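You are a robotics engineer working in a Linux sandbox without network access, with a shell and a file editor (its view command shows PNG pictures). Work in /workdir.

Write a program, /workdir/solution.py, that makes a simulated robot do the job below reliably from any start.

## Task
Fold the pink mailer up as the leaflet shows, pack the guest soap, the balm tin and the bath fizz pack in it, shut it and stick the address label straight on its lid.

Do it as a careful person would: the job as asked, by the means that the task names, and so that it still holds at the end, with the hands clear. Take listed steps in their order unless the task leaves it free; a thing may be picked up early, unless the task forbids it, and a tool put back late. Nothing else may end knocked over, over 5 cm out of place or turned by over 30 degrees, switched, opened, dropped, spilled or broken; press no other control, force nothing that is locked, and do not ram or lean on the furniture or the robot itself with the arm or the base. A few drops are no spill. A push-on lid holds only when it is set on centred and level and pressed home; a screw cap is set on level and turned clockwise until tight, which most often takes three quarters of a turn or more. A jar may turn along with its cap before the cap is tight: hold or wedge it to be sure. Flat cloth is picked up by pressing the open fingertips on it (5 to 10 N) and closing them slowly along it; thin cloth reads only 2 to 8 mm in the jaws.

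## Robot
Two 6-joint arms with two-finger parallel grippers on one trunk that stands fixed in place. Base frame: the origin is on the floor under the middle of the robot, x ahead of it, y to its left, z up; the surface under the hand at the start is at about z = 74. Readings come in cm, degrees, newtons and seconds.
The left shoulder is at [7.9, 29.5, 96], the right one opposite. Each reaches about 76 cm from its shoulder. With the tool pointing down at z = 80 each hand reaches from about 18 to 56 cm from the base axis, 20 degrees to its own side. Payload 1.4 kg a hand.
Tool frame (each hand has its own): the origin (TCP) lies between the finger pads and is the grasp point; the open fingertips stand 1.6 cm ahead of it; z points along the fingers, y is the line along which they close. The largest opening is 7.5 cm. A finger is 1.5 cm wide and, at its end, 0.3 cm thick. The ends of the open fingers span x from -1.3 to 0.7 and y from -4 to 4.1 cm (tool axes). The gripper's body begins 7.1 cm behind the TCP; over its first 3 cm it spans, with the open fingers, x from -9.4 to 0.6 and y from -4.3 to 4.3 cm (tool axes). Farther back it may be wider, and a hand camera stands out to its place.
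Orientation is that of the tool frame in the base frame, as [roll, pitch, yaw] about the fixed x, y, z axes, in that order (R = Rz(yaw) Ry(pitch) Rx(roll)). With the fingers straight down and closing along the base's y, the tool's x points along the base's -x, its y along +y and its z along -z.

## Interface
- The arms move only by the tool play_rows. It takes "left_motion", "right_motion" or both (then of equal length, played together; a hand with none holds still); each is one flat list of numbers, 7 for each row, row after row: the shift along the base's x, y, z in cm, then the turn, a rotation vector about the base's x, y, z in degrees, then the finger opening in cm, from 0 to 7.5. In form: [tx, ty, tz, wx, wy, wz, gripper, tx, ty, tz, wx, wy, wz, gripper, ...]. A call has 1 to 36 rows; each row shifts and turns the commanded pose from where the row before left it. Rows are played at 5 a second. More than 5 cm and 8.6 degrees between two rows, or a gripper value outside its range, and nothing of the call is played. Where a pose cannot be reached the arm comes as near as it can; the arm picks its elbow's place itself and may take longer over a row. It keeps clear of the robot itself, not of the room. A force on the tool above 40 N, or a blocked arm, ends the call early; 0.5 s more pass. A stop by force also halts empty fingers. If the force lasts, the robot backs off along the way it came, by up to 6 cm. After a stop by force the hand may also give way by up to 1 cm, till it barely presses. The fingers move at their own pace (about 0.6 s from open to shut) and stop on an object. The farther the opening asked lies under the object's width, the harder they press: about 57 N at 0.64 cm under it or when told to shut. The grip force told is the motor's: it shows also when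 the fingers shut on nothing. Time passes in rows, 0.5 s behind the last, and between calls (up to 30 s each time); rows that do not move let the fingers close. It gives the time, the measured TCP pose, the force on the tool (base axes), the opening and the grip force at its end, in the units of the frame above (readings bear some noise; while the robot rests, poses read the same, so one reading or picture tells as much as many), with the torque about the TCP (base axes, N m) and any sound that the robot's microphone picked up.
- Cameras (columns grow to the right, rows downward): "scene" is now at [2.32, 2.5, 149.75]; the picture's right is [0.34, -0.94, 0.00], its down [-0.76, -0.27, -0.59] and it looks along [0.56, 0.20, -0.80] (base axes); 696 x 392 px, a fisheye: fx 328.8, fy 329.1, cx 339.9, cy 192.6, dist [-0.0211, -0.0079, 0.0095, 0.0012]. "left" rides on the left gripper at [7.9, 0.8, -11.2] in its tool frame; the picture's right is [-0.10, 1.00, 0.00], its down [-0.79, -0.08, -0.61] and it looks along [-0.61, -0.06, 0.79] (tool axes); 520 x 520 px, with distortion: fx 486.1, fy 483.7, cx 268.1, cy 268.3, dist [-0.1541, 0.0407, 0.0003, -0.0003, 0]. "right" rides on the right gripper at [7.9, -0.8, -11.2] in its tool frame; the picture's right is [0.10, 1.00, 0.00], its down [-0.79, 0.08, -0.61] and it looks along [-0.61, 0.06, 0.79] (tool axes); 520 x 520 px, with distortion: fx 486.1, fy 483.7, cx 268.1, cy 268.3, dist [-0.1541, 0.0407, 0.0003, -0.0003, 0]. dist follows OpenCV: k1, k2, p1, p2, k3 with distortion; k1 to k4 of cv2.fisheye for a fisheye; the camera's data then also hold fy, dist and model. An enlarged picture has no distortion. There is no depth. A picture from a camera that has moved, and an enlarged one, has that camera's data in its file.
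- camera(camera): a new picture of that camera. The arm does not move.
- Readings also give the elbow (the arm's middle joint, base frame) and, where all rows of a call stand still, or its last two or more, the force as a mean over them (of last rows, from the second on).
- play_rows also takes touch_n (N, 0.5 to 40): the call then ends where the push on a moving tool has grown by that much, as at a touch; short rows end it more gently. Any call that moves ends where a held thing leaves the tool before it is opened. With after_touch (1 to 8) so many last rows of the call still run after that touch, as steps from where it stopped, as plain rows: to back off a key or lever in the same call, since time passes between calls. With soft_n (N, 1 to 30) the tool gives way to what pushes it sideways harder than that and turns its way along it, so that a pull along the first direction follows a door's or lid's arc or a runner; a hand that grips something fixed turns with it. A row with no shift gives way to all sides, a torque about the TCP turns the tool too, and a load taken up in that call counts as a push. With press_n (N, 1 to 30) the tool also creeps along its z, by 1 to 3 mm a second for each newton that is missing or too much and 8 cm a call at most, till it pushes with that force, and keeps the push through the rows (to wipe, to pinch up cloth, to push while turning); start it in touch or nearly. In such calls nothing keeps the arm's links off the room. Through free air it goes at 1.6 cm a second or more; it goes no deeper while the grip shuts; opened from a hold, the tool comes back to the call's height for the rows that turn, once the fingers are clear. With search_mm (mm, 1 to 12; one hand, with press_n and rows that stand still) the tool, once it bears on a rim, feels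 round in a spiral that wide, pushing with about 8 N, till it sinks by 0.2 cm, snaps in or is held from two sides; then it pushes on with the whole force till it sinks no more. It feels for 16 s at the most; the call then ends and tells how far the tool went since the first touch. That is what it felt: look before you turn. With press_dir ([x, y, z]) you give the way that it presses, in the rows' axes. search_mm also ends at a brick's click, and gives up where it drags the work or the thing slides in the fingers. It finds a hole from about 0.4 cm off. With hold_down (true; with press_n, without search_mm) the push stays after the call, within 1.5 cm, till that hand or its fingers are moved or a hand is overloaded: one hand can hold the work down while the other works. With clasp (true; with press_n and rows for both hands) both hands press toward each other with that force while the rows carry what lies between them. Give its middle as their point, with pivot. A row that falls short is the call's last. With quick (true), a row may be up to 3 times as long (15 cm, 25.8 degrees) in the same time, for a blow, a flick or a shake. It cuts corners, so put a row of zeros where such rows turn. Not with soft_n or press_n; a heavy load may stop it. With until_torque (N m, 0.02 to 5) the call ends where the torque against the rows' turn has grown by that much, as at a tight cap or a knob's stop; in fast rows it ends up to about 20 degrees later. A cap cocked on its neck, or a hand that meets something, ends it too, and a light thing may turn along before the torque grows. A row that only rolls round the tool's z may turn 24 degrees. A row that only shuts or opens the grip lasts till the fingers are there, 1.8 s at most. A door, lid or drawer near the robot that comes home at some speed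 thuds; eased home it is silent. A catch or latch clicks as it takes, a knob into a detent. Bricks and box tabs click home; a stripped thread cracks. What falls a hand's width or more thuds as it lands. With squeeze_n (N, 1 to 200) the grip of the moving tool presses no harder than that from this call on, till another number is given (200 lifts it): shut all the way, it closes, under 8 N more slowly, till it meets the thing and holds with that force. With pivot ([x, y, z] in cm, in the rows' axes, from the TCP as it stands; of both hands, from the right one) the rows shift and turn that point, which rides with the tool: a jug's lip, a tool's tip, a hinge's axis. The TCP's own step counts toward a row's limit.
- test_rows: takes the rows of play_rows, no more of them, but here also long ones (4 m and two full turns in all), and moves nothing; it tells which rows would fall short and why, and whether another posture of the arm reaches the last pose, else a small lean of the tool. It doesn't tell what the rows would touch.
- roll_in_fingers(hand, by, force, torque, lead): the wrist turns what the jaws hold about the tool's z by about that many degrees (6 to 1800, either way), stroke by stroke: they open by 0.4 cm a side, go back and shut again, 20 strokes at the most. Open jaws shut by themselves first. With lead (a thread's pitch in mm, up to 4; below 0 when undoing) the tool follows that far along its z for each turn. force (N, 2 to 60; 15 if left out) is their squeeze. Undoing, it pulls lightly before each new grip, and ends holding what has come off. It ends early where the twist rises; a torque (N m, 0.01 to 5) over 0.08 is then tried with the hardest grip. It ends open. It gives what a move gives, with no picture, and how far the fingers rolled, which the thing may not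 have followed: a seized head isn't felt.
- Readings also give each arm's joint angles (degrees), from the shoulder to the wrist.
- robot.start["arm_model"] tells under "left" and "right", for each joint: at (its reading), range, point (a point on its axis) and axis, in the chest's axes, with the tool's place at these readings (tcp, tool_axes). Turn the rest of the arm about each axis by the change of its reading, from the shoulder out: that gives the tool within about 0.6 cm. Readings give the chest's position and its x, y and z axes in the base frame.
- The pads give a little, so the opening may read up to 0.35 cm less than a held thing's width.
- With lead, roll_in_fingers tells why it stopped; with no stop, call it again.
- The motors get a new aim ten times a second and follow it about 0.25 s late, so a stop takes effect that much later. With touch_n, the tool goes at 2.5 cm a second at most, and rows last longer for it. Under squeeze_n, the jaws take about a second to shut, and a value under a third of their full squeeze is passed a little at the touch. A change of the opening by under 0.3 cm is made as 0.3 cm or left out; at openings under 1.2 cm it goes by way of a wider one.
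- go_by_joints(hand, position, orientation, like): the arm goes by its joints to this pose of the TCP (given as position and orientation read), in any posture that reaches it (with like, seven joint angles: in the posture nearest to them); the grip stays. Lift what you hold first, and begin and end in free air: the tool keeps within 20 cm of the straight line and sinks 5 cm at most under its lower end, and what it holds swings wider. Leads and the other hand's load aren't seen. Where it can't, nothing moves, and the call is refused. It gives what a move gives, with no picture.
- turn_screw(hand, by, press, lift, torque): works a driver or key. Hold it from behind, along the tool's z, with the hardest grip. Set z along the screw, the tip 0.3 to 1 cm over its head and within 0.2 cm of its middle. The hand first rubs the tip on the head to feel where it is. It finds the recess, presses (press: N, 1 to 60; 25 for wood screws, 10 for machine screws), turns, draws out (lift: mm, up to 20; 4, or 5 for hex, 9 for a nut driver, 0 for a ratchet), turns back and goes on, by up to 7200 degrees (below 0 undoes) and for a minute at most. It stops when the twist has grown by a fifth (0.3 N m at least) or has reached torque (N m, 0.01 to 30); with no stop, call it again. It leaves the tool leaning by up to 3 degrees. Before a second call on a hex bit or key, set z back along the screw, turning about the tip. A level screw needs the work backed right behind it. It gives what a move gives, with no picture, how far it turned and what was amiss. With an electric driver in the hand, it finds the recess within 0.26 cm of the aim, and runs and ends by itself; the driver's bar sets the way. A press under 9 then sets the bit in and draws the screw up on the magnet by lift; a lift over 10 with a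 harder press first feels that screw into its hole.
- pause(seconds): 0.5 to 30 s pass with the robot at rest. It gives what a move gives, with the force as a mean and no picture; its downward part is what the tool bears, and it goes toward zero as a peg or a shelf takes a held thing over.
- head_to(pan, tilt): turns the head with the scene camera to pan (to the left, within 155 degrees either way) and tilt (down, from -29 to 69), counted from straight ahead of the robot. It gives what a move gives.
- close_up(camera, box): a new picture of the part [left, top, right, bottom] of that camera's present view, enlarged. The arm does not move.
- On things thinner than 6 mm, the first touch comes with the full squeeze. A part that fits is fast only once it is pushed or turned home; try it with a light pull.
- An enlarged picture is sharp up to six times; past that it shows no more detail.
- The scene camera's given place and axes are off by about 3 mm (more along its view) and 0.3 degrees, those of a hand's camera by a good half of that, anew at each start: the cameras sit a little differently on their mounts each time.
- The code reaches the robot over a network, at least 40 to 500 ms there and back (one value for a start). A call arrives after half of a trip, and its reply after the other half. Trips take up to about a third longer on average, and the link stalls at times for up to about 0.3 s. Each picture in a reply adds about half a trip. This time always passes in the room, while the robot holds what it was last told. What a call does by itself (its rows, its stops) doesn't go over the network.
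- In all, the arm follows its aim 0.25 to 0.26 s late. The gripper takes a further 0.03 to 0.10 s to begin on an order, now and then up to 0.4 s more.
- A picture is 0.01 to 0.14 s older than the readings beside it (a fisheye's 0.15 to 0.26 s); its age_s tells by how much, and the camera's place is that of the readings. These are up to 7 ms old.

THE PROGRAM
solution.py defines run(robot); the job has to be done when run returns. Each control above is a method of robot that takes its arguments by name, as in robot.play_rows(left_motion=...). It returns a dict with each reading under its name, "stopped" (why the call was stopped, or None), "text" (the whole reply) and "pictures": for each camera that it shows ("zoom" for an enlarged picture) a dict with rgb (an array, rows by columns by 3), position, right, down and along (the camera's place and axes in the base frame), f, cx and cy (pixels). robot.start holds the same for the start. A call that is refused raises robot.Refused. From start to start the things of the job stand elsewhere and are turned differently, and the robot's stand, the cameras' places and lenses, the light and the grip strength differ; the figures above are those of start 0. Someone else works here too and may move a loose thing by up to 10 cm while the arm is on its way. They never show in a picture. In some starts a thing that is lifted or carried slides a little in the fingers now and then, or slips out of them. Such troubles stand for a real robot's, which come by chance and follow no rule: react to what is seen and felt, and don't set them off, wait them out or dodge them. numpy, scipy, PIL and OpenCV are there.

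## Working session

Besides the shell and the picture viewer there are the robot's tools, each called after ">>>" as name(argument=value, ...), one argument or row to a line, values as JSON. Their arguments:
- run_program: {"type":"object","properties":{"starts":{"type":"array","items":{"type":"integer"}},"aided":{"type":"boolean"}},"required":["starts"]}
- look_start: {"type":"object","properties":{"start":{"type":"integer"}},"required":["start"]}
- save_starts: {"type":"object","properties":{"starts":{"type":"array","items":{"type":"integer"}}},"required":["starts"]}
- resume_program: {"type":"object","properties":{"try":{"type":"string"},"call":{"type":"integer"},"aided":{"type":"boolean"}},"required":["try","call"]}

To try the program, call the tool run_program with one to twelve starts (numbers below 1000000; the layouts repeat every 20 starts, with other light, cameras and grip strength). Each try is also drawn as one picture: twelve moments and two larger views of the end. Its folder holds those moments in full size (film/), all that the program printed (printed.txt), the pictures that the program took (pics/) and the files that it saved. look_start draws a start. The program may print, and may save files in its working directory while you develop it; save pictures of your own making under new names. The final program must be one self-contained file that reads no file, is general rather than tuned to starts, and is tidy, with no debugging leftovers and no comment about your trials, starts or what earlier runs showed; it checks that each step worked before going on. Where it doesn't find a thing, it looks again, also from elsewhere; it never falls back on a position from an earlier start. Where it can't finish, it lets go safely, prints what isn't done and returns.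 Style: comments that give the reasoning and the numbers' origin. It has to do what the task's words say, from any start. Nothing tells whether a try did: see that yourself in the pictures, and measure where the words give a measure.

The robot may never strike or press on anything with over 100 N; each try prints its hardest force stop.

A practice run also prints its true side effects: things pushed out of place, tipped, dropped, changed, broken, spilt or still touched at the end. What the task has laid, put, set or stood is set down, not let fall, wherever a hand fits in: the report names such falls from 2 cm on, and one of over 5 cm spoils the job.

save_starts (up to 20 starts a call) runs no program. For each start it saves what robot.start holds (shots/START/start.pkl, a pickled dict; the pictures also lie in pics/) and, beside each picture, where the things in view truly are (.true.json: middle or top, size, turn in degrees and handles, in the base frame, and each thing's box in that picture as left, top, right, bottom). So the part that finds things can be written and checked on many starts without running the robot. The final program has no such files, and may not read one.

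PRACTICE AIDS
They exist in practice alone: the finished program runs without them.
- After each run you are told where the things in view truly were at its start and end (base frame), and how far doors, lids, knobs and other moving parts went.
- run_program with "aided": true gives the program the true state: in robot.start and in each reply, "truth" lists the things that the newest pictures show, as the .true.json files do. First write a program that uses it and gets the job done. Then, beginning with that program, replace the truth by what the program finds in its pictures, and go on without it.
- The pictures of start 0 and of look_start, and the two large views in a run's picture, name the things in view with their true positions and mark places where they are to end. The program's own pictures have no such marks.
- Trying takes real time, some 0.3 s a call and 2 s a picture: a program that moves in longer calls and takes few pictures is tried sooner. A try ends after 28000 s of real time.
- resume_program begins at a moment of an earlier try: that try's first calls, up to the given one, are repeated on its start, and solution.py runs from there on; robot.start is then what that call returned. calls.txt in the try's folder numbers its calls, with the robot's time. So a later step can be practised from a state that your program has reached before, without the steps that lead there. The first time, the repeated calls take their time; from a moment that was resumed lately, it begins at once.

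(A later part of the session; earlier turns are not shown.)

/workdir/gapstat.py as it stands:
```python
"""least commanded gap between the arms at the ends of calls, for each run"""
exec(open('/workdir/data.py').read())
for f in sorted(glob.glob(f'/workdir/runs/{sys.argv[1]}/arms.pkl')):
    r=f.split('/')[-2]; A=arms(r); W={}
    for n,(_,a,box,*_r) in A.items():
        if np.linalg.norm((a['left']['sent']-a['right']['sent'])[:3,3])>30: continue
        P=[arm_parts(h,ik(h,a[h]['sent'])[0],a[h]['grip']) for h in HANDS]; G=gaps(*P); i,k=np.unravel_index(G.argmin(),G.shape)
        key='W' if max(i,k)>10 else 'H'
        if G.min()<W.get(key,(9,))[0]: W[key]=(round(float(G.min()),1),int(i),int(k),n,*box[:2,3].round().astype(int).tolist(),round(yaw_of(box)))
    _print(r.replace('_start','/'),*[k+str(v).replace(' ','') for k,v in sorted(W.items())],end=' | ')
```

```bash
cd /workdir && sed -n 338,667p dev/e_job.py
```

```text
    def astride(self, hand, out, z, roll, width, inward=0, up=0):
        """The hand astride its side wall: the inner fingertip's place, the outward roll, the opening and the push. It rolls up to 3 degrees more
        where the wrists would come too close."""
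        s, other = SIDE[hand], Fences(self.arm[OTHER[hand]].aimed_parts[WRIST_BODIES])
        for more in range(4):
            R = jaws(180, 38, -s * (roll + more))
            point = fingertip(R, -s * Y, width)
            T = self.at((-0.1, s * out, z), R, point)
            if other.gaps(arm_parts(hand, self.arm[hand].motors(ik(hand, T)[0]), width)[WRIST_BODIES]).min() > 1.3:
                break
        return T, width, Push(self.box[:3, :3] @ (0, -s * inward, up), point)

    def roll_over(self, hand):
        """The holder tilts the mailer so that a finger gets under the side's end. One sweep, up, inward over the ears and down, then bends its three
        creases. The marks are arguments of astride; the second set takes up a side that has sprung half open."""
        s, other, step = SIDE[hand], OTHER[hand], partial(self.astride, hand)
        holder = self.arm[other]
        held, before, flat = holder.goal, holder.now, self.angles[hand + " outer"] < 25
        self.angles.update(zip(side_panels(hand), (49, 51, 61)))
        if flat:
            self.go(hand, TRAVEL, step(21.5, 8, 15, 0), BRISK, step(22, 2.5, 25, 0))
            self.go(other, self.box @ about((0, -9 * s, 0), X, 8 * s) @ inv(self.box) @ held)
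            self.go(hand, step(20.5, 1.7, 28, 0), step(18.3, 1.7, 28, 0))
            self.move({other: [held], hand: [step(18, 1.7, 28, 0, 1.5, 0.5)]})
            self.box = pose(p=(holder.now - before)[:3, 3] * (1, 1, 0)) @ self.box
            marks = [(17.6, 1.9, 28, 0, 1, 1.2), (15.5, 4.2, 28, 0, 1.3, 1.1), (12.5, 6.8, 25, 2, 1.4, 0.4), (9.6, 7.8, 22, 4, 2.5, -0.3),
                     (7.2, 8, 20, 5, 3, -1.5), (5.4, 7.2, 18, 5.2, 2.2, -2.6), (4.7, 5.7, 15, 5, 1.2, -3.2)]
        else:
            self.go(hand, TRAVEL, step(13, 12, 25, 5), BRISK, step(12, 5.8, 35, 5))
            marks = [(11, 5.8, 35, 5, 1, 0), (7.3, 6.4, 35, 5.2, 2, -0.3), (5, 6.1, 29, 5.2, 2.3, -1.3), (4.7, 5.4, 20, 5, 1.2, -3.2)]
        marks = np.array(marks + [(4.7, 4, 12, 4.5, 0.3, -3.5), (5.4, 2.6, 7, 3.7, -0.3, -3.5), (6.2, 1.8, 1, 2.9, -0.8, -3.3)])
        self.follow(hand, [step(*(a + t * (b - a))) for a, b in zip(marks, marks[1:]) for t in np.linspace(0.125, 1, 8)], stride=2.5, limit=2)
        self.expect(apply(self.arm[hand].now, TIP)[2] < self.table + 3.5, "the inner wall has not gone down")

    def seat_tabs(self, hand):
        """The slots have only 1 mm of play. A light squeeze brings the tabs over them, and the pads, sliding down the wall, drag them in.
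        Where they jam on the base before that, a hard squeeze forces them on, and the next round finds the crease easier."""
        arm, step, clicks = self.arm[hand], partial(self.astride, hand), self.clicks
        for _ in range(4):
            self.go(hand, step(7, 1.8, 0, 2), SLOW, step(8.5, 1.9, 0, 0), rest=6, squeeze_n=12)
            self.expect(arm.width > 0.5, "the side wall is not in the fingers")
            self.go(hand, SLOW, step(8.5, 1.6, 0, 0, 0, -9), step(8.5, 1, 0, 0, 0, -18), rest=2)
            if self.clicks == clicks:
                self.go(hand, 0, rest=6, squeeze_n=200)
            self.go(hand, (arm.now, Push()), 2.6, 2.6, squeeze_n=200, rest=0)
            if self.clicks > clicks:
                break
            self.go(hand, step(6.2, 1.8, 0, 2.9), rest=3)
        self.leave(hand, 2.6)
        self.park(hand)
        self.expect(self.clicks > clicks, "the tabs did not click")
        self.angles.update(zip(side_panels(hand), (90, 80, 100)))

    def nudge_ear(self, hand, u):
        """Push an ear that has strayed outward back past its place; it springs back to about square."""
        R = jaws(100 * SIDE[hand], 38)
        first, *way = (self.at((u, v * SIDE[hand], z), R) for v, z in ((14.5, 8), (14.5, 1.8), (7.8, 1.8), (12, 1.8), (12, 8)))
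        self.go(hand, TRAVEL, (first, 0), BRISK, *way, rest=0)

    def roll_side(self, hand):
        """Roll a side wall, from whatever state it is in, over two ears that stand square."""
        self.expect(self.rolled or self.angles["front"] > 79, "the front wall leans out")
        if self.angles[hand + " outer"] < 25:
            ears = {hand + " front ear": -2.5, hand + " back ear": 2.5}
            self.park(hand)
            self.look(*ears)
            for ear, u in ears.items():
                if self.angles[ear] < 77:
                    self.nudge_ear(hand, u)
                self.angles[ear] = 88
        if self.angles[hand + " outer"] < 72:
            self.roll_over(hand)
        else:
            self.go(hand, TRAVEL, self.astride(hand, 6.5, 8, 0, 4), STEADY, self.astride(hand, 6.5, 1.8, 0, 4), rest=0)
        self.seat_tabs(hand)
        self.rolled += (hand,)
        self.angles.update(front=88.5, back=88.5)
        self.look()

    def shift(self, hand, place, play=1.5):
        """The hand that holds a wall sets the box elsewhere."""
        arm = self.arm[hand]
        if apart(self.box, place) > play:
            T = place @ inv(self.box) @ arm.goal
            self.go(hand, (raised(arm.goal, 0.5), Push()), BRISK, raised(T, 0.5), STEADY, T, Push(-12 * Z, PAD))
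            self.box = place
            self.look()

    def gift_grip(self, name, place, turn=0, roll=0, lean=0):
        """The TCP pose on a gift, with the lower fingertip about 5 mm over what the gift lies on."""
        _, _, ahead, usual = BERTHS[name]
        R = jaws(180, usual + lean, roll)
        return place @ pose(rot(Z, turn)) @ tool((-ahead, 0, 0.55 + 3 * sind(abs(roll))), R, fingertip(R, X, 0))

    def take_gift(self, name, opening, *attitude):
        """The hand's own camera corrects the aim just before the grip, unless the box hides the gift. The squeeze is light, as the wrappers are."""
        arm, gift, (_, width, height) = self.arm["left"], self.places[name], GIFTS[name]
        T = self.gift_grip(name, gift, *attitude)
        self.go("left", TRAVEL, (raised(T, 7), opening), BRISK, raised(T, 3.5), rest=2)
        if not within(self.box, gift, 5.6, 8.8):
            gift = self.confirm("left", name, gift)
            T = self.gift_grip(name, gift, *attitude)
        self.things.pop(name)
        self.go("left", STEADY, raised(T, 2.7), rest=2)
        drift = T[:3, 1] * ((arm.now - arm.goal)[:3, 3] @ T[:3, 1])
        self.go("left", SLOW, pose(p=-0.7 * drift) @ T, rest=2)
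        self.expect(arm.now[2, 3] < T[2, 3] + 1.1, f"a finger came down on the {name}")
        # After a fall the gift may lie on its side.
        self.grasp("left", name, height - 0.4, width + 0.4, squeeze_n=12)
        self.laid -= {name}
        self.taken, self.in_hand = T, inv(arm.now) @ gift
        self.in_hand[1, 3] = (inv(T) @ gift)[1, 3]
        arm.carried = [apply(self.in_hand, BODIES[name])]
        self.go("left", STEADY, raised(T, 2), BRISK, raised(T, 4), rest=0)

    def lay_gift(self, name):
        """The gift may have slid in the fingers, so it is measured there. It is lowered, eased toward the back wall and set down."""
        arm = self.arm["left"]

        def berth():
            return self.box @ pose(p=(*BERTHS[name][:2], CARD))

        for _ in range(3):
            self.go("left", CARRY, raised(self.gift_grip(name, berth()), 7))
            if self.look() < 1:
                break
        self.expect(arm.width > 1, f"the {name} has slipped out of the fingers")
        foot = apply(inv(arm.now), self.confirm("left", name, arm.now @ self.in_hand)[:3, 3])
        T = tool(berth()[:3, 3], self.gift_grip(name, berth())[:3, :3], foot)
        snug = pose(p=1.5 * self.box[:3, 0]) @ T
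        self.go("left", STEADY, raised(T, 6), raised(T, 0.8), SLOW, raised(snug, 0.6), (snug, Push(-Z)), rest=2)
        self.expect(arm.now[2, 3] < T[2, 3] + 1, f"the {name} has landed on something")
        arm.carried, self.places[name], width = (), berth(), arm.width + 0.6
        self.laid |= {name}
        self.go("left", (arm.now, Push()), width, width, STEADY, raised(arm.now, 3), BRISK, raised(arm.now, 8), squeeze_n=200)

    def on_flap(self, spot, out, upright, force):
        """Gives the function that sets a finger on a flap of the upright lid, whose hinge is at spot. Its arguments: the finger's side, the
        fingertip's angle round the hinge, the hand's turn, the opening, the share of the force, the fingertip's distance from the hinge, how far the
        lid gives way and how far the force is turned."""
        axis = np.cross(out, -X)

        def step(finger, angle, turn, width, share, radius, bend=0, veer=0):
            point = fingertip(upright, finger, width)
            tip = apply(panel_poses(self.angles)["lid"], spot) - bend * X + radius * rot(axis, angle) @ out
            return self.at(tip, rot(axis, turn) @ upright, point), width, Push(share * self.box[:3, :3] @ rot(axis, veer) @ force, point)

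        return step

    def twist(self, hand, step, start, share, **how):
        """A push on a flap would bend the lid instead, so its crease is begun by a twist; then the outer finger pushes it past square."""
        turn = min(78, start + 10)
        self.approach(hand, step(X, start - 12, min(78, start + 24), 4, 0, 7.5))
        self.go(hand, STEADY, step(X, start - 35, turn, 4, 0, 3.4), step(X, start, turn, 0, 0, 2.8), 0, 0,
                *(step(X, angle, angle, 0, share, 2.8) for angle in np.linspace(min(78, start + 15), 78, 4)), step(X, 80, 78, 3, 0.8, 3), 3, rest=0)
        self.follow(hand, [step(X, angle, 78, 3, 1, 3) for angle in range(90, 123, 4)], **how)

    def fold_wing(self, hand):
        """After the twist the wing rests at about 60 degrees. One finger then bends it on to 145 while the other backs the lid, which leaves it at
        85: between 83 and 101 it passes inside the side wall."""
        s, wing = SIDE[hand], hand + " wing"
        step = self.on_flap((17.2, s * 7.7, 0), s * Y, jaws(s * 90, 58), (0.5, -3.1 * s, 0))

        def poke(angle):
            turn, width, share, radius, bend = (np.interp(angle, (60, 80, 100, 120, 160), marks) for marks in (
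                (6, 0, 0, 0, 0), (5.5, 5.4, 4.8, 3.6, 2), (0.35, 0.75, 0.8, 1, 1), (3.4, 3.4, 3.1, 2.9, 2.9), (0, 0.4, 0.4, -0.2, 0)))
            return step(-X, angle, turn, width, share, radius, bend, min(0, angle - 99))

        if self.angles[wing] < 45:
            self.twist(hand, step, self.angles[wing], 0, limit=2.5)
            self.go(hand, 3, rest=10)
            self.go(hand, step(X, 70, 70, 3, 0, 3), step(X, 50, 60, 3, 0, 7), BRISK, step(-X, 40, 20, 6, 0, 7))
            self.angles[wing] = 60
            self.look(wing)
        else:
            self.go(hand, TRAVEL, step(-X, 40, 20, 6, 0, 7), rest=0)
        self.go(hand, step(-X, 48, 12, 6, 0, 3.4))
        self.follow(hand, [poke(angle) for angle in range(65, 143, 3)], limit=2)
        self.angles[wing] = 143
        self.go(hand, SLOW, step(-X, 147, 0, 2.83, 0, 4.9), rest=20)
        self.go(hand, step(-X, 125, 0, OPEN, 0, 7.3), OPEN, BRISK, step(-X, 55, 0, OPEN, 0, 7.3))
        self.angles[wing] = 86
        self.look(wing)

    def on_ridge(self, lid, lean, width, force=0, depth=2, behind=0):
        """The left hand astride the lid's end, its far finger on the lid and its near one on the tuck."""
        upright = jaws(90, 48)
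        point = fingertip(upright, X, width)
        spot = apply(panel_poses({"back": 90, "lid": lid})["lid"], (21.96 - depth, 1.5, -CARD / 2 - behind))
        return self.at(spot, rot(-Y, lean) @ upright, point), width, Push(-force * Z, point)

    def fold_tuck(self):
        """The tuck would spring back too far to pass the front wall. So the right hand bends it, and the left takes it over while it is bent."""
        step, (left, right) = self.on_flap((21.96, -3.8, 0), Z, jaws(-90, 48), (1.3, 0, -4)), self.arm.values()

        def draw_back():
            back = pose(p=self.box[:3, :3] @ (-4, -2, 0.8)) @ about(apply(right.now, TIP), Y, 3) @ right.now
            self.go("right", (right.now, Push()), STEADY, reachable("right", back),
                    BRISK, reachable("right", pose(p=-6 * self.box[:3, 1]) @ raised(back, 3)), rest=0)
            self.park("right")

        # The crease goes on yielding, and past 125 degrees the finger would slide off the tuck: stop early and ease the push.
        self.twist("right", step, self.angles["tuck"], 1.2, limit=2, short=0.75)
        self.go("right", step(X, 122, 78, 3, 1.12, 3))
        self.angles["tuck"] = 107
        self.look("lid")
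        if self.angles["lid"] > 25 or not 13 < apply(right.now, TIP + right.push[3:])[2] - self.table < 16.2:
            draw_back()
            raise Failed("the tuck is not held bent")
        astride = partial(self.on_ridge, self.angles["lid"], 0)
        self.go("left", TRAVEL, astride(4.9, 0, -4, 2), STEADY, astride(4.9, 0, 0.9, 2),
                SLOW, astride(4.4, 0, 1.2, 1), astride(3.8, 1, 2, 0.4), self.on_ridge(2, 0, 2.9, 1.5))
        self.expect((left.now - left.goal)[2, 3] < 1.2 and left.width < 3.4, "the fingers are not astride the lid's end")
        draw_back()
        self.angles["tuck"] = 127
        self.look("lid")

    def close(self):
        """Swing the lid down with the tuck held in. Once the tuck's end is behind the front wall, the near finger draws out."""
        self.fold_tuck()
        step = self.on_ridge
        self.go("left", SLOW, step(2, 0, 2.9, 1.5), STEADY, *(step(lid, lid, 2.9, 1.8 + lid / 70) for lid in range(10, 61, 10)),
                SLOW, step(66, 61, 3.1, 2.6), step(71, 58, 3.4, 2.6))
        self.angles.update(back=90, lid=90, tuck=89)
        self.go("left", SLOW, step(73, 42, 4.2, 2.6), step(75, 22, 4.6, 3), rest=0)
        self.press_home()

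    def press_lid(self):
        """Press down a lid whose tuck is already behind the front wall."""
        self.approach("left", self.on_ridge(45, 22, 4.6))
        self.go("left", STEADY, self.on_ridge(70, 22, 4.6), rest=0)
        self.press_home()

    def press_home(self):
        self.go("left", SLOW, self.on_ridge(90, 15, 4.6, 4), self.on_ridge(90, 15, 4.6, 12), rest=5)
        self.let_go("left", raised(self.arm["left"].now, 12))
        self.park("left")

    def is_shut(self):
        """From above, a lid that is ajar looks much like a shut one, so the left camera looks from the side. A loose tuck creeps out within 3 s."""
        if self.angles["lid"] > 45:
            self.look("lid", "tuck")
        if self.angles["lid"] > 45:
            self.angles.update(lid=90, tuck=89)
            self.go("left", TRAVEL, (self.at((0, 14, 9), jaws(90, 42)), OPEN), rest=3)
            likeness = Likeness(self.hand_view("left"), self.wood["left"], self.arm["left"].parts[:4])
            self.angles["lid"] = max(range(90, 0, -3), key=lambda lid: likeness.score(self.box, self.angles | {"lid": lid}))
            print('   lid', self.angles["lid"])  #dev
            self.park("left")
        return self.angles["lid"] > 83

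    def swivel(self, turn):
        """Turn the shut box to the left. Pushed at the left end of its back wall, it turns about a point 4 cm right of its middle."""
        R, pivot = jaws(95, 30), (0, -4.3, 0)
        behind = self.at((7.5, 7, 3), R)
        self.approach("left", (raised(behind, 6), 0))
        self.go("left", STEADY, behind, *(self.box @ about(pivot, Z, angle) @ tool((5.7, 7, 3), R) for angle in np.linspace(0, turn, 4)))
        self.box = self.box @ about(pivot, Z, turn)
        self.go("left", self.at((7.5, 7, 3), R), BRISK, self.at((7.5, 7, 9), R), rest=0)
        self.park("left")
        self.look()

    def take_label(self, grip, pitch):
        """Pinch the label's free end by its faces and peel it upward. A steep hand first scoops the end up with one finger."""
        def held(u, z):
            return label @ pose(p=(u, 0, z)) @ pitched(grip, pitch)

        def under(u, z, width):
            return label @ tool((u, 1, z), R, fingertip(R, -X, width)), width

        label, R = self.places[LABEL], pitched(grip, pitch)[:3, :3]
        if pitch < 60:
            self.go("right", TRAVEL, (held(-1 - 4.5 * cosd(pitch), 4.5 * sind(pitch)), 3.4), rest=2)
            self.go("right", STEADY, held(-2, 0.2), SLOW, held(0, 0.2), rest=2)
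            self.go("right", (held(0, 0.3), 1.2), 0, 0, 0, SLOW, held(0, 2), rest=0)
        else:
            self.go("right", TRAVEL, under(-5, 6, 7.4), STEADY, under(-5.3, 0, 7.4), SLOW, under(-4.7, -1.8, 7.4), rest=2)
            self.go("right", SLOW, under(-3.9, -1.1, 7.4), under(-3.3, 0.5, 6), under(-2.5, 0.6, 2), under(-2.3, 0.4, 1.2), 0, 0, 0, rest=0)
        self.go("right", SLOW, held(0.7, 4), held(0.7, 7), BRISK, held(0.7, 10))

    def press_label(self, u, camera=80):
        """The left fingertips press on the label, so far behind its middle."""
        R = jaws(camera, 45)
        point = fingertip(R, X, 0)
        self.land("left", self.box @ LABEL_SPOT @ tool((u, 0, 0), R, point), 2, Push(-7 * Z, point))

    def smooth_label(self):
        self.press_label(-2.2)
        self.let_go("left", raised(self.arm["left"].now, 8))
        self.park("left")

    def stick_label(self, grip, pitch):
        """The head checks how the label sits in the fingers. Its far end is laid down first, and the left hand presses on it while the right lets go
        and draws out."""
        arm, skew, low = self.arm["right"], np.eye(4), np.interp(-grip[0, 0], (0.35, 0.7), (5, 17))

        def held(rise, z=0):
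            return spot @ pose(p=(7.5 - 7.5 * cosd(rise), 0, 7.5 * sind(rise) + z)) @ pitched(inv(skew) @ grip, pitch)

        def hover():
            self.go("right", CARRY, raised(self.box @ LABEL_SPOT, 12) @ pitched(grip, 14), rest=3)

        self.look()
        unhidden, aside = self.box, arm.goal
        hover()
        # The arm now hides much of the box. If that seems to have moved, the arm goes aside for a clear look.
        if self.look(behind=[apply(arm.now @ inv(grip), BODIES[LABEL] * 1.3)]) < 0.7:
            self.box = unhidden
        else:
            self.go("right", CARRY, aside)
            self.look()
            hover()
        spot = self.box @ LABEL_SPOT
        # The label droops by about 7 degrees.
        expected = arm.now @ inv(grip) @ about((-1.5, 0, 0), Y, 7)
        if (seen := self.seen_at("scene", LABEL, expected)) is not None:
            skew = inv(expected) @ seen
        elif self.seen_at("scene", LABEL, self.places[LABEL]) is not None:
            self.label_held = None
            raise Failed("the label has stayed on its feeder")
        self.go("right", STEADY, held(pitch, 3), SLOW, held(pitch, 1.5), *map(held, np.linspace(pitch, low, 4)))
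        self.label_held = None
        self.laid |= {LABEL}
        self.press_label(2.5, np.interp(grip[1, 2], (-0.7, 0.1), (50, 100)))
        self.go("right", SLOW, (held(low, 0.3), 1.4), 1.4, pose(p=-4.2 * spot[:3, 0]) @ held(low, 0.3), rest=0)
        self.let_go("left", raised(self.arm["left"].now, 7))
        self.park("left")
        self.go("right", BRISK, raised(arm.goal, 3), rest=0)
        self.park("right")
```

```bash
cd /workdir && cat dev/f_plan.py dev/g_run.py
```

```text
# ---- The plan --------------------------------------------------------------------------------------------------------------------------------------

# Both hands reach the upright lid's end only within about 2 cm before and behind this place; farther left, the label is out of reach.
LID_SITE = 46.5, 3.5


def near_hand(place):
    return "left" if place[1, 3] > -1 else "right"


class Job(Steps):
    """Chooses where and with which hand each step is done, and checks it. The sites asked for are where the steps have the most reach; the angles
    asked for lie some degrees under those at which well-bent creases rest."""

    def best(self, options, trial):
        """The option, of (cost, option) pairs, with which a trial has reach and room at the least cost."""
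        least, chosen = np.inf, None
        for cost, option in sorted(options, key=lambda pair: pair[0]):
            if cost >= least:
                break
            rehearsal = Rehearsal(self, least - cost)
            try:
                trial(rehearsal, option)
                least, chosen = cost + rehearsal.trouble, option
                shown = rehearsal.lacks  #dev
                if cost in (0, .5) and least > cost + .5: print('   nominal', self.stage, round(cost, 1), {k: round(float(v), 1) for k, v in shown.items() if v > 0})  #dev
            except NoRoom:
                pass
        if chosen is None:
            raise Failed("there is no way to reach it")
        if least > .9: print('   best', self.stage, round(least, 1), [(*c[:2, 3].round(1).tolist(), round(yaw_of(c))) if np.shape(c) == (4, 4) else c[:, 2].round(1).tolist() if np.shape(c) == (3, 3) else c for c in chosen], {k: round(float(v), 1) for k, v in shown.items() if v > 0})  #dev
        return chosen

    def site(self, x, y, work, hands=(None,), turns=(0, -10, 10), fee=0.5):
        """The place nearest to (x, y), and the hand, that suit work(job, place, hand). Any place but the present one costs a fee."""
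        def trial(job, option):
            job.park(*HANDS)
            work(job, *option)

        def cost(place):
            far = np.linalg.norm((place[0, 3] - x, (place[1, 3] - y) / 1.5, yaw_of(place) / 2)) / 4
            return far * far / 2 if place is self.box else far + fee

        places = [level(x + dx, y + dy, self.table, turn) for dx in range(-8, 7, 2) for dy in range(-12, 13, 2) for turn in turns]
        return self.best([(cost(place), (place, hand)) for place in places + [self.box] for hand in hands], trial)

    def attempt(self, what, step, *arguments, loose=(), hands=HANDS):
        """Try a step, and tell whether it went through. After a mishap the hands go away, one that stays to hold the mailer returns to its place
        and push, and the loose panels are measured anew."""
        holding = {hand: [(arm.goal, Push(arm.push[:3], TIP + arm.push[3:]))] for hand, arm in self.arm.items() if hand not in hands}
        try:
            step(*arguments)
            return True
        except Failed as why:
            print(f"Mishap while trying to {what}: {why}.")
            self.back_off(hands)
            if holding:
                self.move(holding)
            self.look(*loose)
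            return False

    def until(self, done, what, *step, tries=4, **how):
        """Repeat a step till it is seen to be done."""
        for _ in range(tries):
            if done():
                return
            self.attempt(what, *step, **how)
        if not done():
            raise Failed("could not " + what)

    def back_off(self, hands):
        """Put back what is carried and take both hands away, the one that holds the mailer down last."""
        left = self.arm["left"]
        if len(left.carried) and left.width > 1:
            self.go("left", STEADY, raised(left.now, max(0, self.table + 9 - left.now[2, 3])), CARRY, raised(self.taken, 5), SLOW, self.taken)
        left.carried = ()
        for hand in 2 * sorted(hands, key=lambda hand: hand == self.holder):
            try:
                self.withdraw(hand)
            except Failed as why:
                print(f"The {hand} hand was held up on its way back: {why}.")

    def give_up(self):
        """Lay a label that is still held back on its feeder, and take the hands away."""
        if self.label_held:
            T = self.places[LABEL] @ pitched(*self.label_held[:2])
            self.go("right", CARRY, raised(T, 8), SLOW, raised(T, 0.3), 3, 3, pose(p=-4 * self.places[LABEL][:3, 0]) @ raised(T, 1))
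        self.back_off(HANDS)

    def withdraw(self, hand):
        """Inside the mailer the fingers open only a little, so as not to spread its walls."""
        arm = self.arm[hand]
        height = apply(arm.now, TIP)[2] - self.table
        if height < 20:
            if hand == self.holder and height < 6 and self.angles["back"] > 70 > max(self.angles["left outer"], self.angles["right outer"]):
                self.lower_back(hand)
            self.leave(hand, 0 if arm.width < 0.1 else OPEN if height > 8 else min(OPEN, arm.width + 2))
        self.park(hand)

    def folded(self, panel, least):
        """A check of a crease's angle. After each vain try it is content with a degree less, as a near miss is no reason to give up."""
        demands = iter(range(least + 1, 0, -1))
        return lambda: self.angles[panel] > next(demands)

    def prepare(self):
        for _ in range(3):
            try:
                if self.calibrate():
                    return self.survey()
            except Failed as why:
                print(f"Mishap while looking around: {why}.")
        raise Failed("could not make out the things on the table")

    def clutter_within(self, length, width):
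        """The strips of clutter whose near edges lie so near the mailer's middle, as {name: (u, v)}."""
        edges = {name: apply(inv(self.box), body[:2].mean(0))[:2] for name, body in self.things.items() if name.startswith("clutter")}
        return {name: (u, v) for name, (u, v) in edges.items() if abs(u) < length and abs(v) < width}

    def uncover(self):
        """A cloth that lies on the tuck rides along with the blank. So the blank is drawn up by only 4.5 cm at a time, and the cloth is laid back
        by its nearest fold, till it is clear of the tuck's end (27 cm)."""
        def clear():
            self.find_clutter()
            return not self.clutter_within(27.8, 9)

        def work_free():
            self.slide(self.box @ pose(p=-4.5 * X))
            if clear():
                return
            u, v = min(self.clutter_within(27.8, 9).values())
            print('   fold', round(u, 1), round(v, 1), self.box[:2, 3])  #dev
            for name in self.clutter_within(50, 16):
                del self.things[name]
            options = [((9 - far) / 2 + abs(heading) / 40, (hand, heading, u + 2.5, u + far, v))
                       for hand in HANDS for heading in (-20, -10, 10, 20) for far in range(6, 10)]
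            self.lay_back(*self.best(options, lambda job, option: job.lay_back(*option)))

        if self.clutter_within(25.5, 7):
            self.until(clear, "free the tuck", work_free)

    def slide(self, place):
        """Drag the flat blank to a place, by whichever spots on it the hands reach best."""
        def stride():
            spots = {(0, 14.5): 0, (3, 9): 0.5, (-3, 9): 0.5, (15, 6): 1}
            options = [(spots[a] + spots[b] + abs(heading - 115) / 60, ((a, (b[0], -b[1])), heading))
                       for a in spots for b in spots for heading in (70, 95, 115, 140)]
            self.drag(place, *self.best(options, lambda job, option: job.drag(place, *option)))

        self.until(lambda: apart(self.box, place) < 1.8, "lay the mailer out", stride, tries=7)

    def lay_out(self):
        def work(job, place, hand):
            job.box = place
            for hand in HANDS:
                job.fold_back_ear(hand)
            job.stroke(near_hand(place), level(36, place[1, 3], job.table, 0))

        self.slide(self.site(32, 0, work)[0])

    def back_ear(self, hand):
        self.lay_out()
        self.fold_back_ear(hand)

    def back_ears(self):
        self.uncover()
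        for hand in HANDS:
            self.until(self.folded(hand + " back ear", 78), f"fold the {hand} back ear", self.back_ear, hand, loose=[hand + " back ear"])

    def carry_for(self, work, hands):
        """Carry the mailer by a back ear to where work(job, hand) has room, which also raises the back wall. Gives that hand."""
        def there(job, place, hand):
            job.box, job.angles["back"] = place, 36
            work(job, hand)
            job.stroke(near_hand(place), pose(p=4 * X) @ place, stay=True)

        for play in (1.5, 1.5, 2, 3, 4):
            place, hand = self.site(38, 0, there, hands)
            if apart(self.box, place) < play and self.angles["back"] > 29:
                self.park(hand)
                return hand
            self.stroke(near_hand(place), place)
        raise Failed("the back wall does not rise")

    def front_wall(self):
        def work(job, hand):
            job.fold_front(hand)
            for hand in HANDS:
                job.fold_front_ear(hand)
            job.stand_front("left")

        self.fold_front(self.carry_for(work, ("right", "left")))

    def front_ear(self, hand):
        self.fold_front_ear(self.carry_for(Job.fold_front_ear, (hand,)))

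    def upright_front(self):
        def nudge():
            self.stand_front(*self.best([(0, [hand]) for hand in HANDS], lambda job, option: job.stand_front(*option)))

        self.until(self.folded("front", 82), "stand the front wall up", nudge, loose=["front"])

    def front(self):
        self.until(self.folded("front", 83), "raise the front wall", self.front_wall, loose=["back", "front"])
        for hand in ("right", "left"):
            self.until(self.folded(hand + " front ear", 75), f"fold the {hand} front ear", self.front_ear, hand, loose=["front", hand + " front ear"])
        # Folding the ears strains the front wall outward, so it is to be stood up in any case.
        self.angles["front"] = min(self.angles["front"], 80)

    def walls(self):
        sides = {hand: side_panels(hand) for hand in HANDS}
        self.until(lambda: self.rolled, "roll the first side", self.first_side, loose=("back", "front", *sides["left"], *sides["right"]), tries=3)
        self.until(lambda: len(self.rolled) == 2, "roll the second side", self.second_side, loose=sides[OTHER[self.rolled[0]]], tries=3)

    def roll(self, hand):
        loose = *side_panels(hand), "front"
        self.until(lambda: hand in self.rolled, f"roll the {hand} wall", self.roll_side, hand, loose=loose, hands=[hand], tries=3)

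    def first_side(self):
        """The other hand holds the back wall upright by its ear. That is a hinge, so the mailer cannot be turned by it."""
        def work(job, place, holder):
            job.stroke(holder, place, stay=True)
            job.roll(OTHER[holder])

        self.upright_front()
        work(self, *self.site(41, 0, work, [hand for hand in HANDS if self.angles[hand + " outer"] < 25], turns=(0,)))

    def second_side(self):
        """The first side becomes the handle before the ear is let go."""
        holder, hand = self.rolled[0], OTHER[self.rolled[0]]

        def work(job, place, _):
            job.box = place
            job.hold_wall(holder)
            job.roll(hand)

        self.hold_wall(holder)
        self.withdraw(hand)
        self.shift(holder, self.site(41, 0, work)[0], 1)
        self.roll(hand)

    def set_for_packing(self):
        def work(job, place, hand):
            job.box = place
            for name, size in GIFTS.items():
                job.go("left", size[1], job.gift_grip(name, place @ pose(p=(*BERTHS[name][:2], CARD))))

        self.park(OTHER[self.holder])
        self.shift(self.holder, self.site(42, -4, work)[0])
        self.release()

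    def pack(self, name):
        """A gift that has slipped may lie anywhere, also in the box. It is taken again where the fingers have room, and set down properly."""
        def cost(opening, turn, roll, lean):
            q = ik("left", self.gift_grip(name, gift, turn, roll, lean))[0]
            cramped = max(0, 0.4 - around.gaps(arm_parts("left", q, opening)[:4]).min())
            return (abs(roll) + abs(lean)) / 8 + abs(q[5]) / 200 + (OPEN - opening) / 2 + 5 * cramped

        gift = self.find(name)
        if self.packed(name):
            return
        walls = [body for panel, body in panel_bodies(self.box, self.angles).items() if panel != "base"]
        around = Fences(walls + [apply(self.places[other], BODIES[other]) for other in GIFTS if other != name])
        grips = product({OPEN, min(OPEN, GIFTS[name][1] + 1.4)}, range(0, 360, 30 if name == TIN else 180), range(-18, 19, 3), (0, -8, 8, -16))
        self.take_gift(name, *self.best([(cost(*grip), grip) for grip in grips], lambda job, grip: job.take_gift(name, *grip)))
        self.lay_gift(name)
        self.park("left")
        self.look()
        self.find(name)

    def packed(self, name):
        """Whether a gift has been set down, and its middle is inside the walls."""
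        return name in self.laid and within(self.box, self.places[name], 4.5, 6)

    def pack_all(self):
        self.attempt("set the box out for packing", self.set_for_packing)
        for name in GIFTS:
            self.until(lambda: self.packed(name), f"pack the {name}", self.pack, name, tries=7)
            self.things.pop(name, None)

    def wing(self, hand):
        """The site for the second wing is to suit the lid as well."""
        holder = OTHER[hand]

        def work(job, place, _):
            job.box = place
            job.hold_wall(holder, *BEFORE_WING)
            job.fold_wing(hand)
            if hand == "right":
                job.park(*HANDS)
                job.close()
            else:
                job.park("right")
                job.hold_wall("left", *BEFORE_WING)

        self.hold_wall(holder, *BEFORE_WING)
        self.shift(holder, self.site(*LID_SITE, work)[0], 0.7)
        self.until(self.folded(hand + " wing", 79), f"fold the {hand} wing", self.fold_wing, hand, loose=[hand + " wing"], hands=[hand])
        self.release()

    def wings(self):
        for hand in HANDS:
            self.until(self.folded(hand + " wing", 79), f"fold the {hand} wing", self.wing, hand, loose=[hand + " wing"], tries=3)

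    def shut(self):
        def work(job, place, hand):
            if place is not job.box:
                job.hold_wall(hand, *BEFORE_WING)
                job.shift(hand, place, 0)
                job.release()
            job.close()

        if self.angles["lid"] > 62:
            self.press_lid()
        else:
            work(self, *self.site(*LID_SITE, work, HANDS, fee=2.5))

    def lid(self):
        self.until(self.is_shut, "shut the lid", self.shut, loose=["lid", "tuck"], tries=6)

    def move_label(self):
        def work(job, option):
            grip, first, second, yaw = option
            job.until(lambda: yaw_of(job.box) > yaw - 6, "turn the box", lambda: job.swivel(yaw - yaw_of(job.box)))
            job.take_label(grip, first)
            job.label_held = grip, first, second
            job.stick_label(grip, second)

        if self.label_held:
            return self.stick_label(*self.label_held[::2])
        self.expect(not within(self.box, self.find(LABEL), 9, 12), "the label has come down askew")
        options = [(abs(turn - 20) / 60 + abs(first - 33) / 12 + abs(second - 33) / 12, (label_grip(side, side * turn), first, second, -90))
                   for side in (1, -1) for turn in range(-90, 31, 10) for first in (25, 33, 41, 47) for second in (33, 41, 49)]
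        # A feeder close to the trunk leaves room only for a steep hand, for which the box has to be turned.
        options += [(3, (label_grip(-1, -45), 72, 33, yaw)) for yaw in (30, 20)]
        work(self, self.best(options, work))

    def label_on_lid(self):
        """Where the label lies on the lid, if it does. To a dazzled head it is white on white, so the left camera has the last word."""
        self.look()
        if LABEL not in self.laid:
            return None
        if (place := self.seen_at("scene", LABEL, self.box @ LABEL_SPOT)) is None:
            self.go("left", TRAVEL, (self.at((0, 3, 12), jaws(90)), OPEN), rest=3)
            place = self.seen_at("left", LABEL, self.box @ LABEL_SPOT)
            self.park("left")
        return place

    def label(self):
        self.until(lambda: self.label_on_lid() is not None, "stick the label on", self.move_label, tries=3)
        self.expect(any(self.attempt("press the label on", self.smooth_label) for _ in range(3)), "could not press the label on")
        self.expect((place := self.label_on_lid()) is not None, "the label has come off")
        off = inv(self.box @ LABEL_SPOT) @ place
        self.expect(abs(yaw_of(off)) < 8 and abs(off[0, 3]) < 1.5, "the label does not sit straight on the lid")


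class NoRoom(Exception):
    pass


class Rehearsal(Job):
    """Goes through steps in thought, and sums how many cm of room they lack. It gives up beyond a bound."""

    def __init__(self, job, bound):
        self.__dict__.update(job.__dict__, arm={hand: copy.copy(arm) for hand, arm in job.arm.items()},
                             angles=dict(job.angles), things=dict(job.things), places=dict(job.places))
        self.bound, self.lacks, self.trouble = bound, {}, 0

    def lack(self, what, amount):
        if amount > 0: what += ':' + next(f.name for f in __import__('traceback').extract_stack()[::-1][2:] if f.name not in ('go', 'approach', 'follow', 'land', 'let_go')) if DEBUG else ''  #dev
        self.lacks[what] = max(self.lacks.get(what, 0), amount)
        self.trouble = sum(self.lacks.values())
        if self.trouble >= self.bound:
            raise NoRoom

    def rooted(self, body):
        """What rests on the table is continued far down, so that an overlap of flat things is measured sideways."""
        return np.r_[body, body[body[:, 2] < self.table + 1] - 30 * Z]

    def move(self, paths, **options):
        """Wanted are 5 degrees to the joints' stops, elbow room to the trunk, 1.5 cm between the hands and 1 cm to other things."""
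        card = list(panel_bodies(self.box, self.angles).values())
        things, mailer, trunk = Fences(map(self.rooted, self.things.values())), Fences(card), Fences(TRUNK)
        for name, gap in zip(self.things, things.gaps(map(self.rooted, card)).min(0)):
            self.lack(name.split()[0], max(1 - gap, 1 - 3 * gap))
        for hand, path in paths.items():
            arm, other = self.arm[hand], Fences(self.arm[OTHER[hand]].aimed_parts[4:])
            for item in path:
                for goal in item if isinstance(item, tuple) else [item]:
                    if isinstance(goal, Push):
                        arm.push = goal.force
                    elif np.isscalar(goal):
                        arm.grip = arm.width = goal
                    elif not isinstance(goal, Pace):
                        arm.q, margin = ik(hand, goal)
                        self.lack("reach", np.inf if margin < 1 else (5 - margin) / 2)
                parts, aimed = arm_parts(hand, arm.q, arm.grip), arm.aimed_parts
                for name, gap in zip(("trunk", "shoulder", "shoulder"), trunk.gaps(aimed).min(0)):
                    self.lack(name, 2 * (self.elbow_room - gap))
                self.lack("hands", 1.5 - other.gaps(aimed[4:]).min())
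                self.lack("mailer", -mailer.gaps(parts[7:]).min())
                self.lack("table", self.table + 0.7 - min(part[:, 2].min() for part in parts[6:]))
                for name, gap in zip(self.things, things.gaps(parts[2:]).min(0)):
                    self.lack(name.split()[0], 1 - gap)
            arm.q_read = arm.motors(arm.q)

    def expect(self, condition, complaint):
        pass

    def look(self, *loose, behind=()):
        return 0

    def find(self, name):
        return self.places[name]

    def seen_at(self, camera, name, expected):
        return expected

    def grasp(self, hand, what, thinnest, thickest, **how):
        self.arm[hand].grip = self.arm[hand].width = thinnest


def run(robot):
    job = Job(robot)
    stages = [("folding the mailer up", [job.prepare, job.back_ears, job.front, job.walls]), ("packing the gifts", [job.pack_all]),
              ("shutting the mailer", [job.wings, job.lid]), ("sticking the label on straight", [job.label])]
    try:
        while stages:
            for step in stages[0][1]:
                step()
            del stages[0]
        print("The mailer is folded, packed, shut and labelled.")
    except Failed as why:
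        print(f"Stopped: {why}. Not done: {', '.join(what for what, _ in stages)}.")
        try:
            job.give_up()
        except Failed as trouble:
            print(f"The hands could not be cleared: {trouble}.")
```

```bash
cd /workdir && ./Q 142_start83 "tabs did not click" 50 3; python3 gapstat.py '142*'
```

```text
--- 142_start83 227   B=88 F=88
177 l[-13.1 46. 22.5] e[ 0.1 -0.2 0.2] f[-0.4 0.6 1.1] w0.0/43 r[-13.3 -45.5 22.4] e[-0.2 0.3 0.1] f[-0.4 -0.4 1.4] w0.0/44
178 @ 214
179 r[-1.4 -2.7 7.3] e[-0.4 0.3 -0.3] f[-0.5 -3.3 5.8] w0.0/44
180 @ 217
181 r[-1.8 -3.2 -0.2] e[-0.8 0.3 -0.5] f[ 0.8 -3.1 -13. ] w0.0/44
182 l[-5.6 4. 4.2] e[ 0.4 -0. 0.2] f[ 4.4 -0. -0.1] w0.0/44 F=92
183 l[-8. 7.5 10.7] e[ 0.5 -0.5 0.7] f[-1.4 3.3 4.5] w0.0/43 F=86
184 r[-1.6 -2.4 9.3] e[0.1 0.2 0.2] f[-0.6 -1.7 2.2] w0.0/45
185 l[-13.1 46.1 21.9] e[-0. -0.1 -0.4] f[0.1 0.5 3.5] w0.0/44 r[-13.2 -45.6 22.5] e[-0.1 0.2 0.1] f[-0.5 -0.5 -0.1] w0.0/44
186 @ 224
187 r[ 5.5 -8.2 8.1] e[-0.3 0.3 -0.1] f[ 0.4 -1.1 2.4] w3.5/0
188 @ 226
189 r[ 5.3 -8.3 3.9] e[-0.2 0.2 0.1] f[ 0.6 -0.9 3. ] w3.5/0
190 r[ 5.3 -8.3 3.9] e[-0.2 0.2 0.1] f[ 0.5 -0.6 2.3] w0.2/58
191 r[ 4.7 -7.9 2.9] e[-0.5 0.1 -0.1] f[ 1.8 0.1 -1.2] w0.2/58 box[2.7 0.1 0.9] 6/8 B=80 RBe=95
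192 r[ 2.2 -8.2 3.7] e[0.5 0.1 0.5] f[ 0.7 0.6 -8.9] w0.2/58 box[2.2 0.3 0.9] -2/8 F=87 RBe=87 RFe=74
193 @ 231 box[ 0.3 -0.3 0.9] -0/8
194 @ 232 box[ 0.3 -0.3 0.9] 1/8
195 l[-0.6 22. 2. ] e[-0.5 0. -0.5] f[-0.4 0.5 1.7] w0.0/44 box[ 0.2 -0.4 0.8] 1/8
196 r[ -0.8 -10.1 2.3] e[-1. -0.8 -0.9] f[ 11.3 4.1 -18.7] w0.2/58 box[ 0.1 -0.4 0.6] -9/4 B=86 F=91 RBe=77 RFe=61 Ro=4
197 l[-0.4 20.1 0.7] e[-0.3 1.8 -1. ] f[ 2.5 -5.3 -3.5] w0.0/44 box[ 0.2 -0.5 0.6] -10/4
198 l[-0.1 19.8 0.8] e[-0. 1.8 -0.9] f[-0.2 -5.1 1.1] w0.0/44 r[-0.3 -9.8 2.3] e[-0.5 -1. -0.9] f[-5.9 -0.8 0.9] w0.2/58 Lo=4 RBe=79 RFe=59
199 l[ 1. 20.1 2.1] e[ 1.1 2.8 -0.1] f[ 5. -10.5 -7.2] w0.0/43 Li=10 Lt=10
200 l[ 1.6 15.2 5.9] e[ 1.7 -0.3 1.7] f[-3.4 -0.9 3.9] w0.0/44 Li=43 Lo=13 Lt=30
201 l[ 1. 11.8 8.1] e[ 1.1 -0.3 1.2] f[ 0.3 -2.1 -2.8] w2.3/0 LFe=86 Li=40 Lo=41 Lt=32
202 l[0.6 8. 9.3] e[ 0.7 -1. 1.4] f[-0.2 -0.6 -1.7] w4.2/0 LFe=88 Lo=62
203 l[0.8 5.4 7.6] e[0.9 0. 0.4] f[-1.9 -0.7 -0.3] w5.2/1 LBe=88 Li=24 Lo=74 Lt=22
204 l[0.4 6.6 4.2] e[ 0.5 1.9 -0.8] f[-1.5 -2.6 -0.5] w4.9/1 Li=20 Lo=67 Lt=16
205 l[-0.2 6.9 1.9] e[-0.1 0.7 0.1] f[ 2.7 -1.7 -7.2] w2.9/2 LBe=90 LFe=90 Li=16 Lo=90 Lt=10
206 l[-0.1 9.2 2.3] e[0. 0.7 0.4] f[ 3.2 -2.3 -6.6] w1.0/13 Li=7
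207 l[-0.6 9.4 1.6] e[-0.5 0.9 0.6] f[ 5. -2.8 -27.4] w1.0/12
208 l[-0.5 9.4 1.8] e[-0.4 0.9 0.8] f[ 5.1 -3.1 -27.4] w0.8/55 LBe=92
209 l[0.1 9.3 2.6] e[ 0.2 -0. 0.5] f[ 1.5 -0.7 -3.1] w2.6/0 LBe=88 Li=14 Lo=80 Lt=10
210 l[-0.1 7.5 2.1] e[-0. 1.3 0.3] f[ 3.5 -3.2 -8.2] w2.9/1 Lo=82 Lt=8
211 l[-0.2 9.2 2.3] e[-0.1 0.7 0.4] f[ 3.3 -2.1 -6.4] w0.9/10 Li=8 Lo=90
212 l[-0.7 9.5 1.5] e[-0.6 1. 0.5] f[ 4.5 -2.8 -26.3] w0.9/10
213 l[-0.7 9.4 1.7] e[-0.6 0.9 0.7] f[ 5.3 -3. -27.6] w0.8/53 LBe=92
214 l[-0. 9.3 2.6] e[0.2 0. 0.5] f[ 1.7 -0.8 -3.5] w2.6/0 LBe=88 LFe=88 Li=14 Lo=79 Lt=9
215 l[-0.2 7.6 2.1] e[-0.1 1.4 0.3] f[ 4.1 -3.5 -9.2] w2.9/3 Lo=81
216 l[-0.4 9.2 2.3] e[-0.3 0.7 0.4] f[ 4.7 -2.4 -8.9] w0.8/20 LBe=90 Li=8 Lo=90
217 l[-0.8 9.5 1.6] e[-0.7 1. 0.6] f[ 5.6 -2.9 -28.4] w0.8/19
218 l[-0.8 9.4 1.7] e[-0.7 0.9 0.7] f[ 5.8 -3. -28.7] w0.8/19
219 l[-0.1 9.4 2.6] e[ 0.2 -0. 0.5] f[ 1.6 -0.8 -3.3] w2.6/0 LBe=88 LFe=88 Li=14 Lo=80 Lt=9
220 l[-0.4 6.9 2.2] e[-0.3 0.7 0.4] f[ 5.2 -3. -10. ] w2.9/1 F=88 LBe=90 LFe=90 Li=10 Lo=90
221 l[-0.4 9.2 2.3] e[-0.3 0.7 0.4] f[ 4.9 -2.4 -9.2] w0.8/19 Li=7
222 l[-0.9 9.5 1.6] e[-0.8 1. 0.6] f[ 5.9 -3. -28.8] w0.7/14
223 l[-0.9 9.4 1.7] e[-0.8 0.9 0.7] f[ 6.1 -3.1 -29.1] w0.7/57 LBe=92 Lt=3
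224 l[-0.1 9.4 2.6] e[0.3 0. 0.6] f[ 0.1 -0.6 -0.5] w2.6/0 LBe=88 LFe=88 Li=14 Lo=79 Lt=9
225 l[-0.3 7.5 2.2] e[-0.2 1.3 0.4] f[ 3.6 -3.3 -7.3] w3.0/1
226 l[0.4 9. 8.9] e[0.2 0. 0.2] f[ 0.7 -0.4 -2.2] w2.6/0 Li=18 Lo=73 Lt=11
227 l[-15.5 47.1 22.5] e[-0.1 -0. 0.2] f[ 0.1 -0.1 1.7] w2.6/0
228 r[ 1.1 -8.8 2.3] e[-0.1 -1. -0.9] f[-4.5 -0.2 -2.3] w0.2/58
   SEE 229 [-0.1  0.1 -1.4] right front ear:55>87
229 @ 270
230 l[-0.4 11.9 5.3] e[-0.3 -0.1 -0.5] f[-0.8 1.3 2.3] w5.1/0 LFe=84 Lo=43
142/77 H(1.8,6,1,117,38,0,0) W(0.1,11,11,206,41,1,-5) | 142/79 H(1.7,3,0,385,48,3,2) W(1.3,11,11,208,41,0,1) | 142/80 H(1.5,3,0,380,48,3,3) W(0.9,12,5,130,38,-1,1) | 142/81 H(1.6,3,0,401,47,6,6) W(1.6,12,5,138,38,0,1) | 142/83 H(1.5,4,6,184,38,0,0) W(2.3,11,11,225,41,-1,1) | 142/84 H(1.9,3,0,402,48,4,2) W(0.8,11,11,221,41,-1,4) | 142/85 H(2.5,3,0,402,48,3,0) W(0.8,11,11,205,40,0,5) | 142/86 H(3.0,6,1,125,38,7,1) W(1.3,11,11,376,41,-1,1) | 142/87 H(2.2,0,6,124,41,-5,-10) W(1.7,11,11,231,40,-6,10) | 142/88 H(1.8,3,0,383,48,3,0) W(1.2,11,11,241,41,8,-1) | 
```

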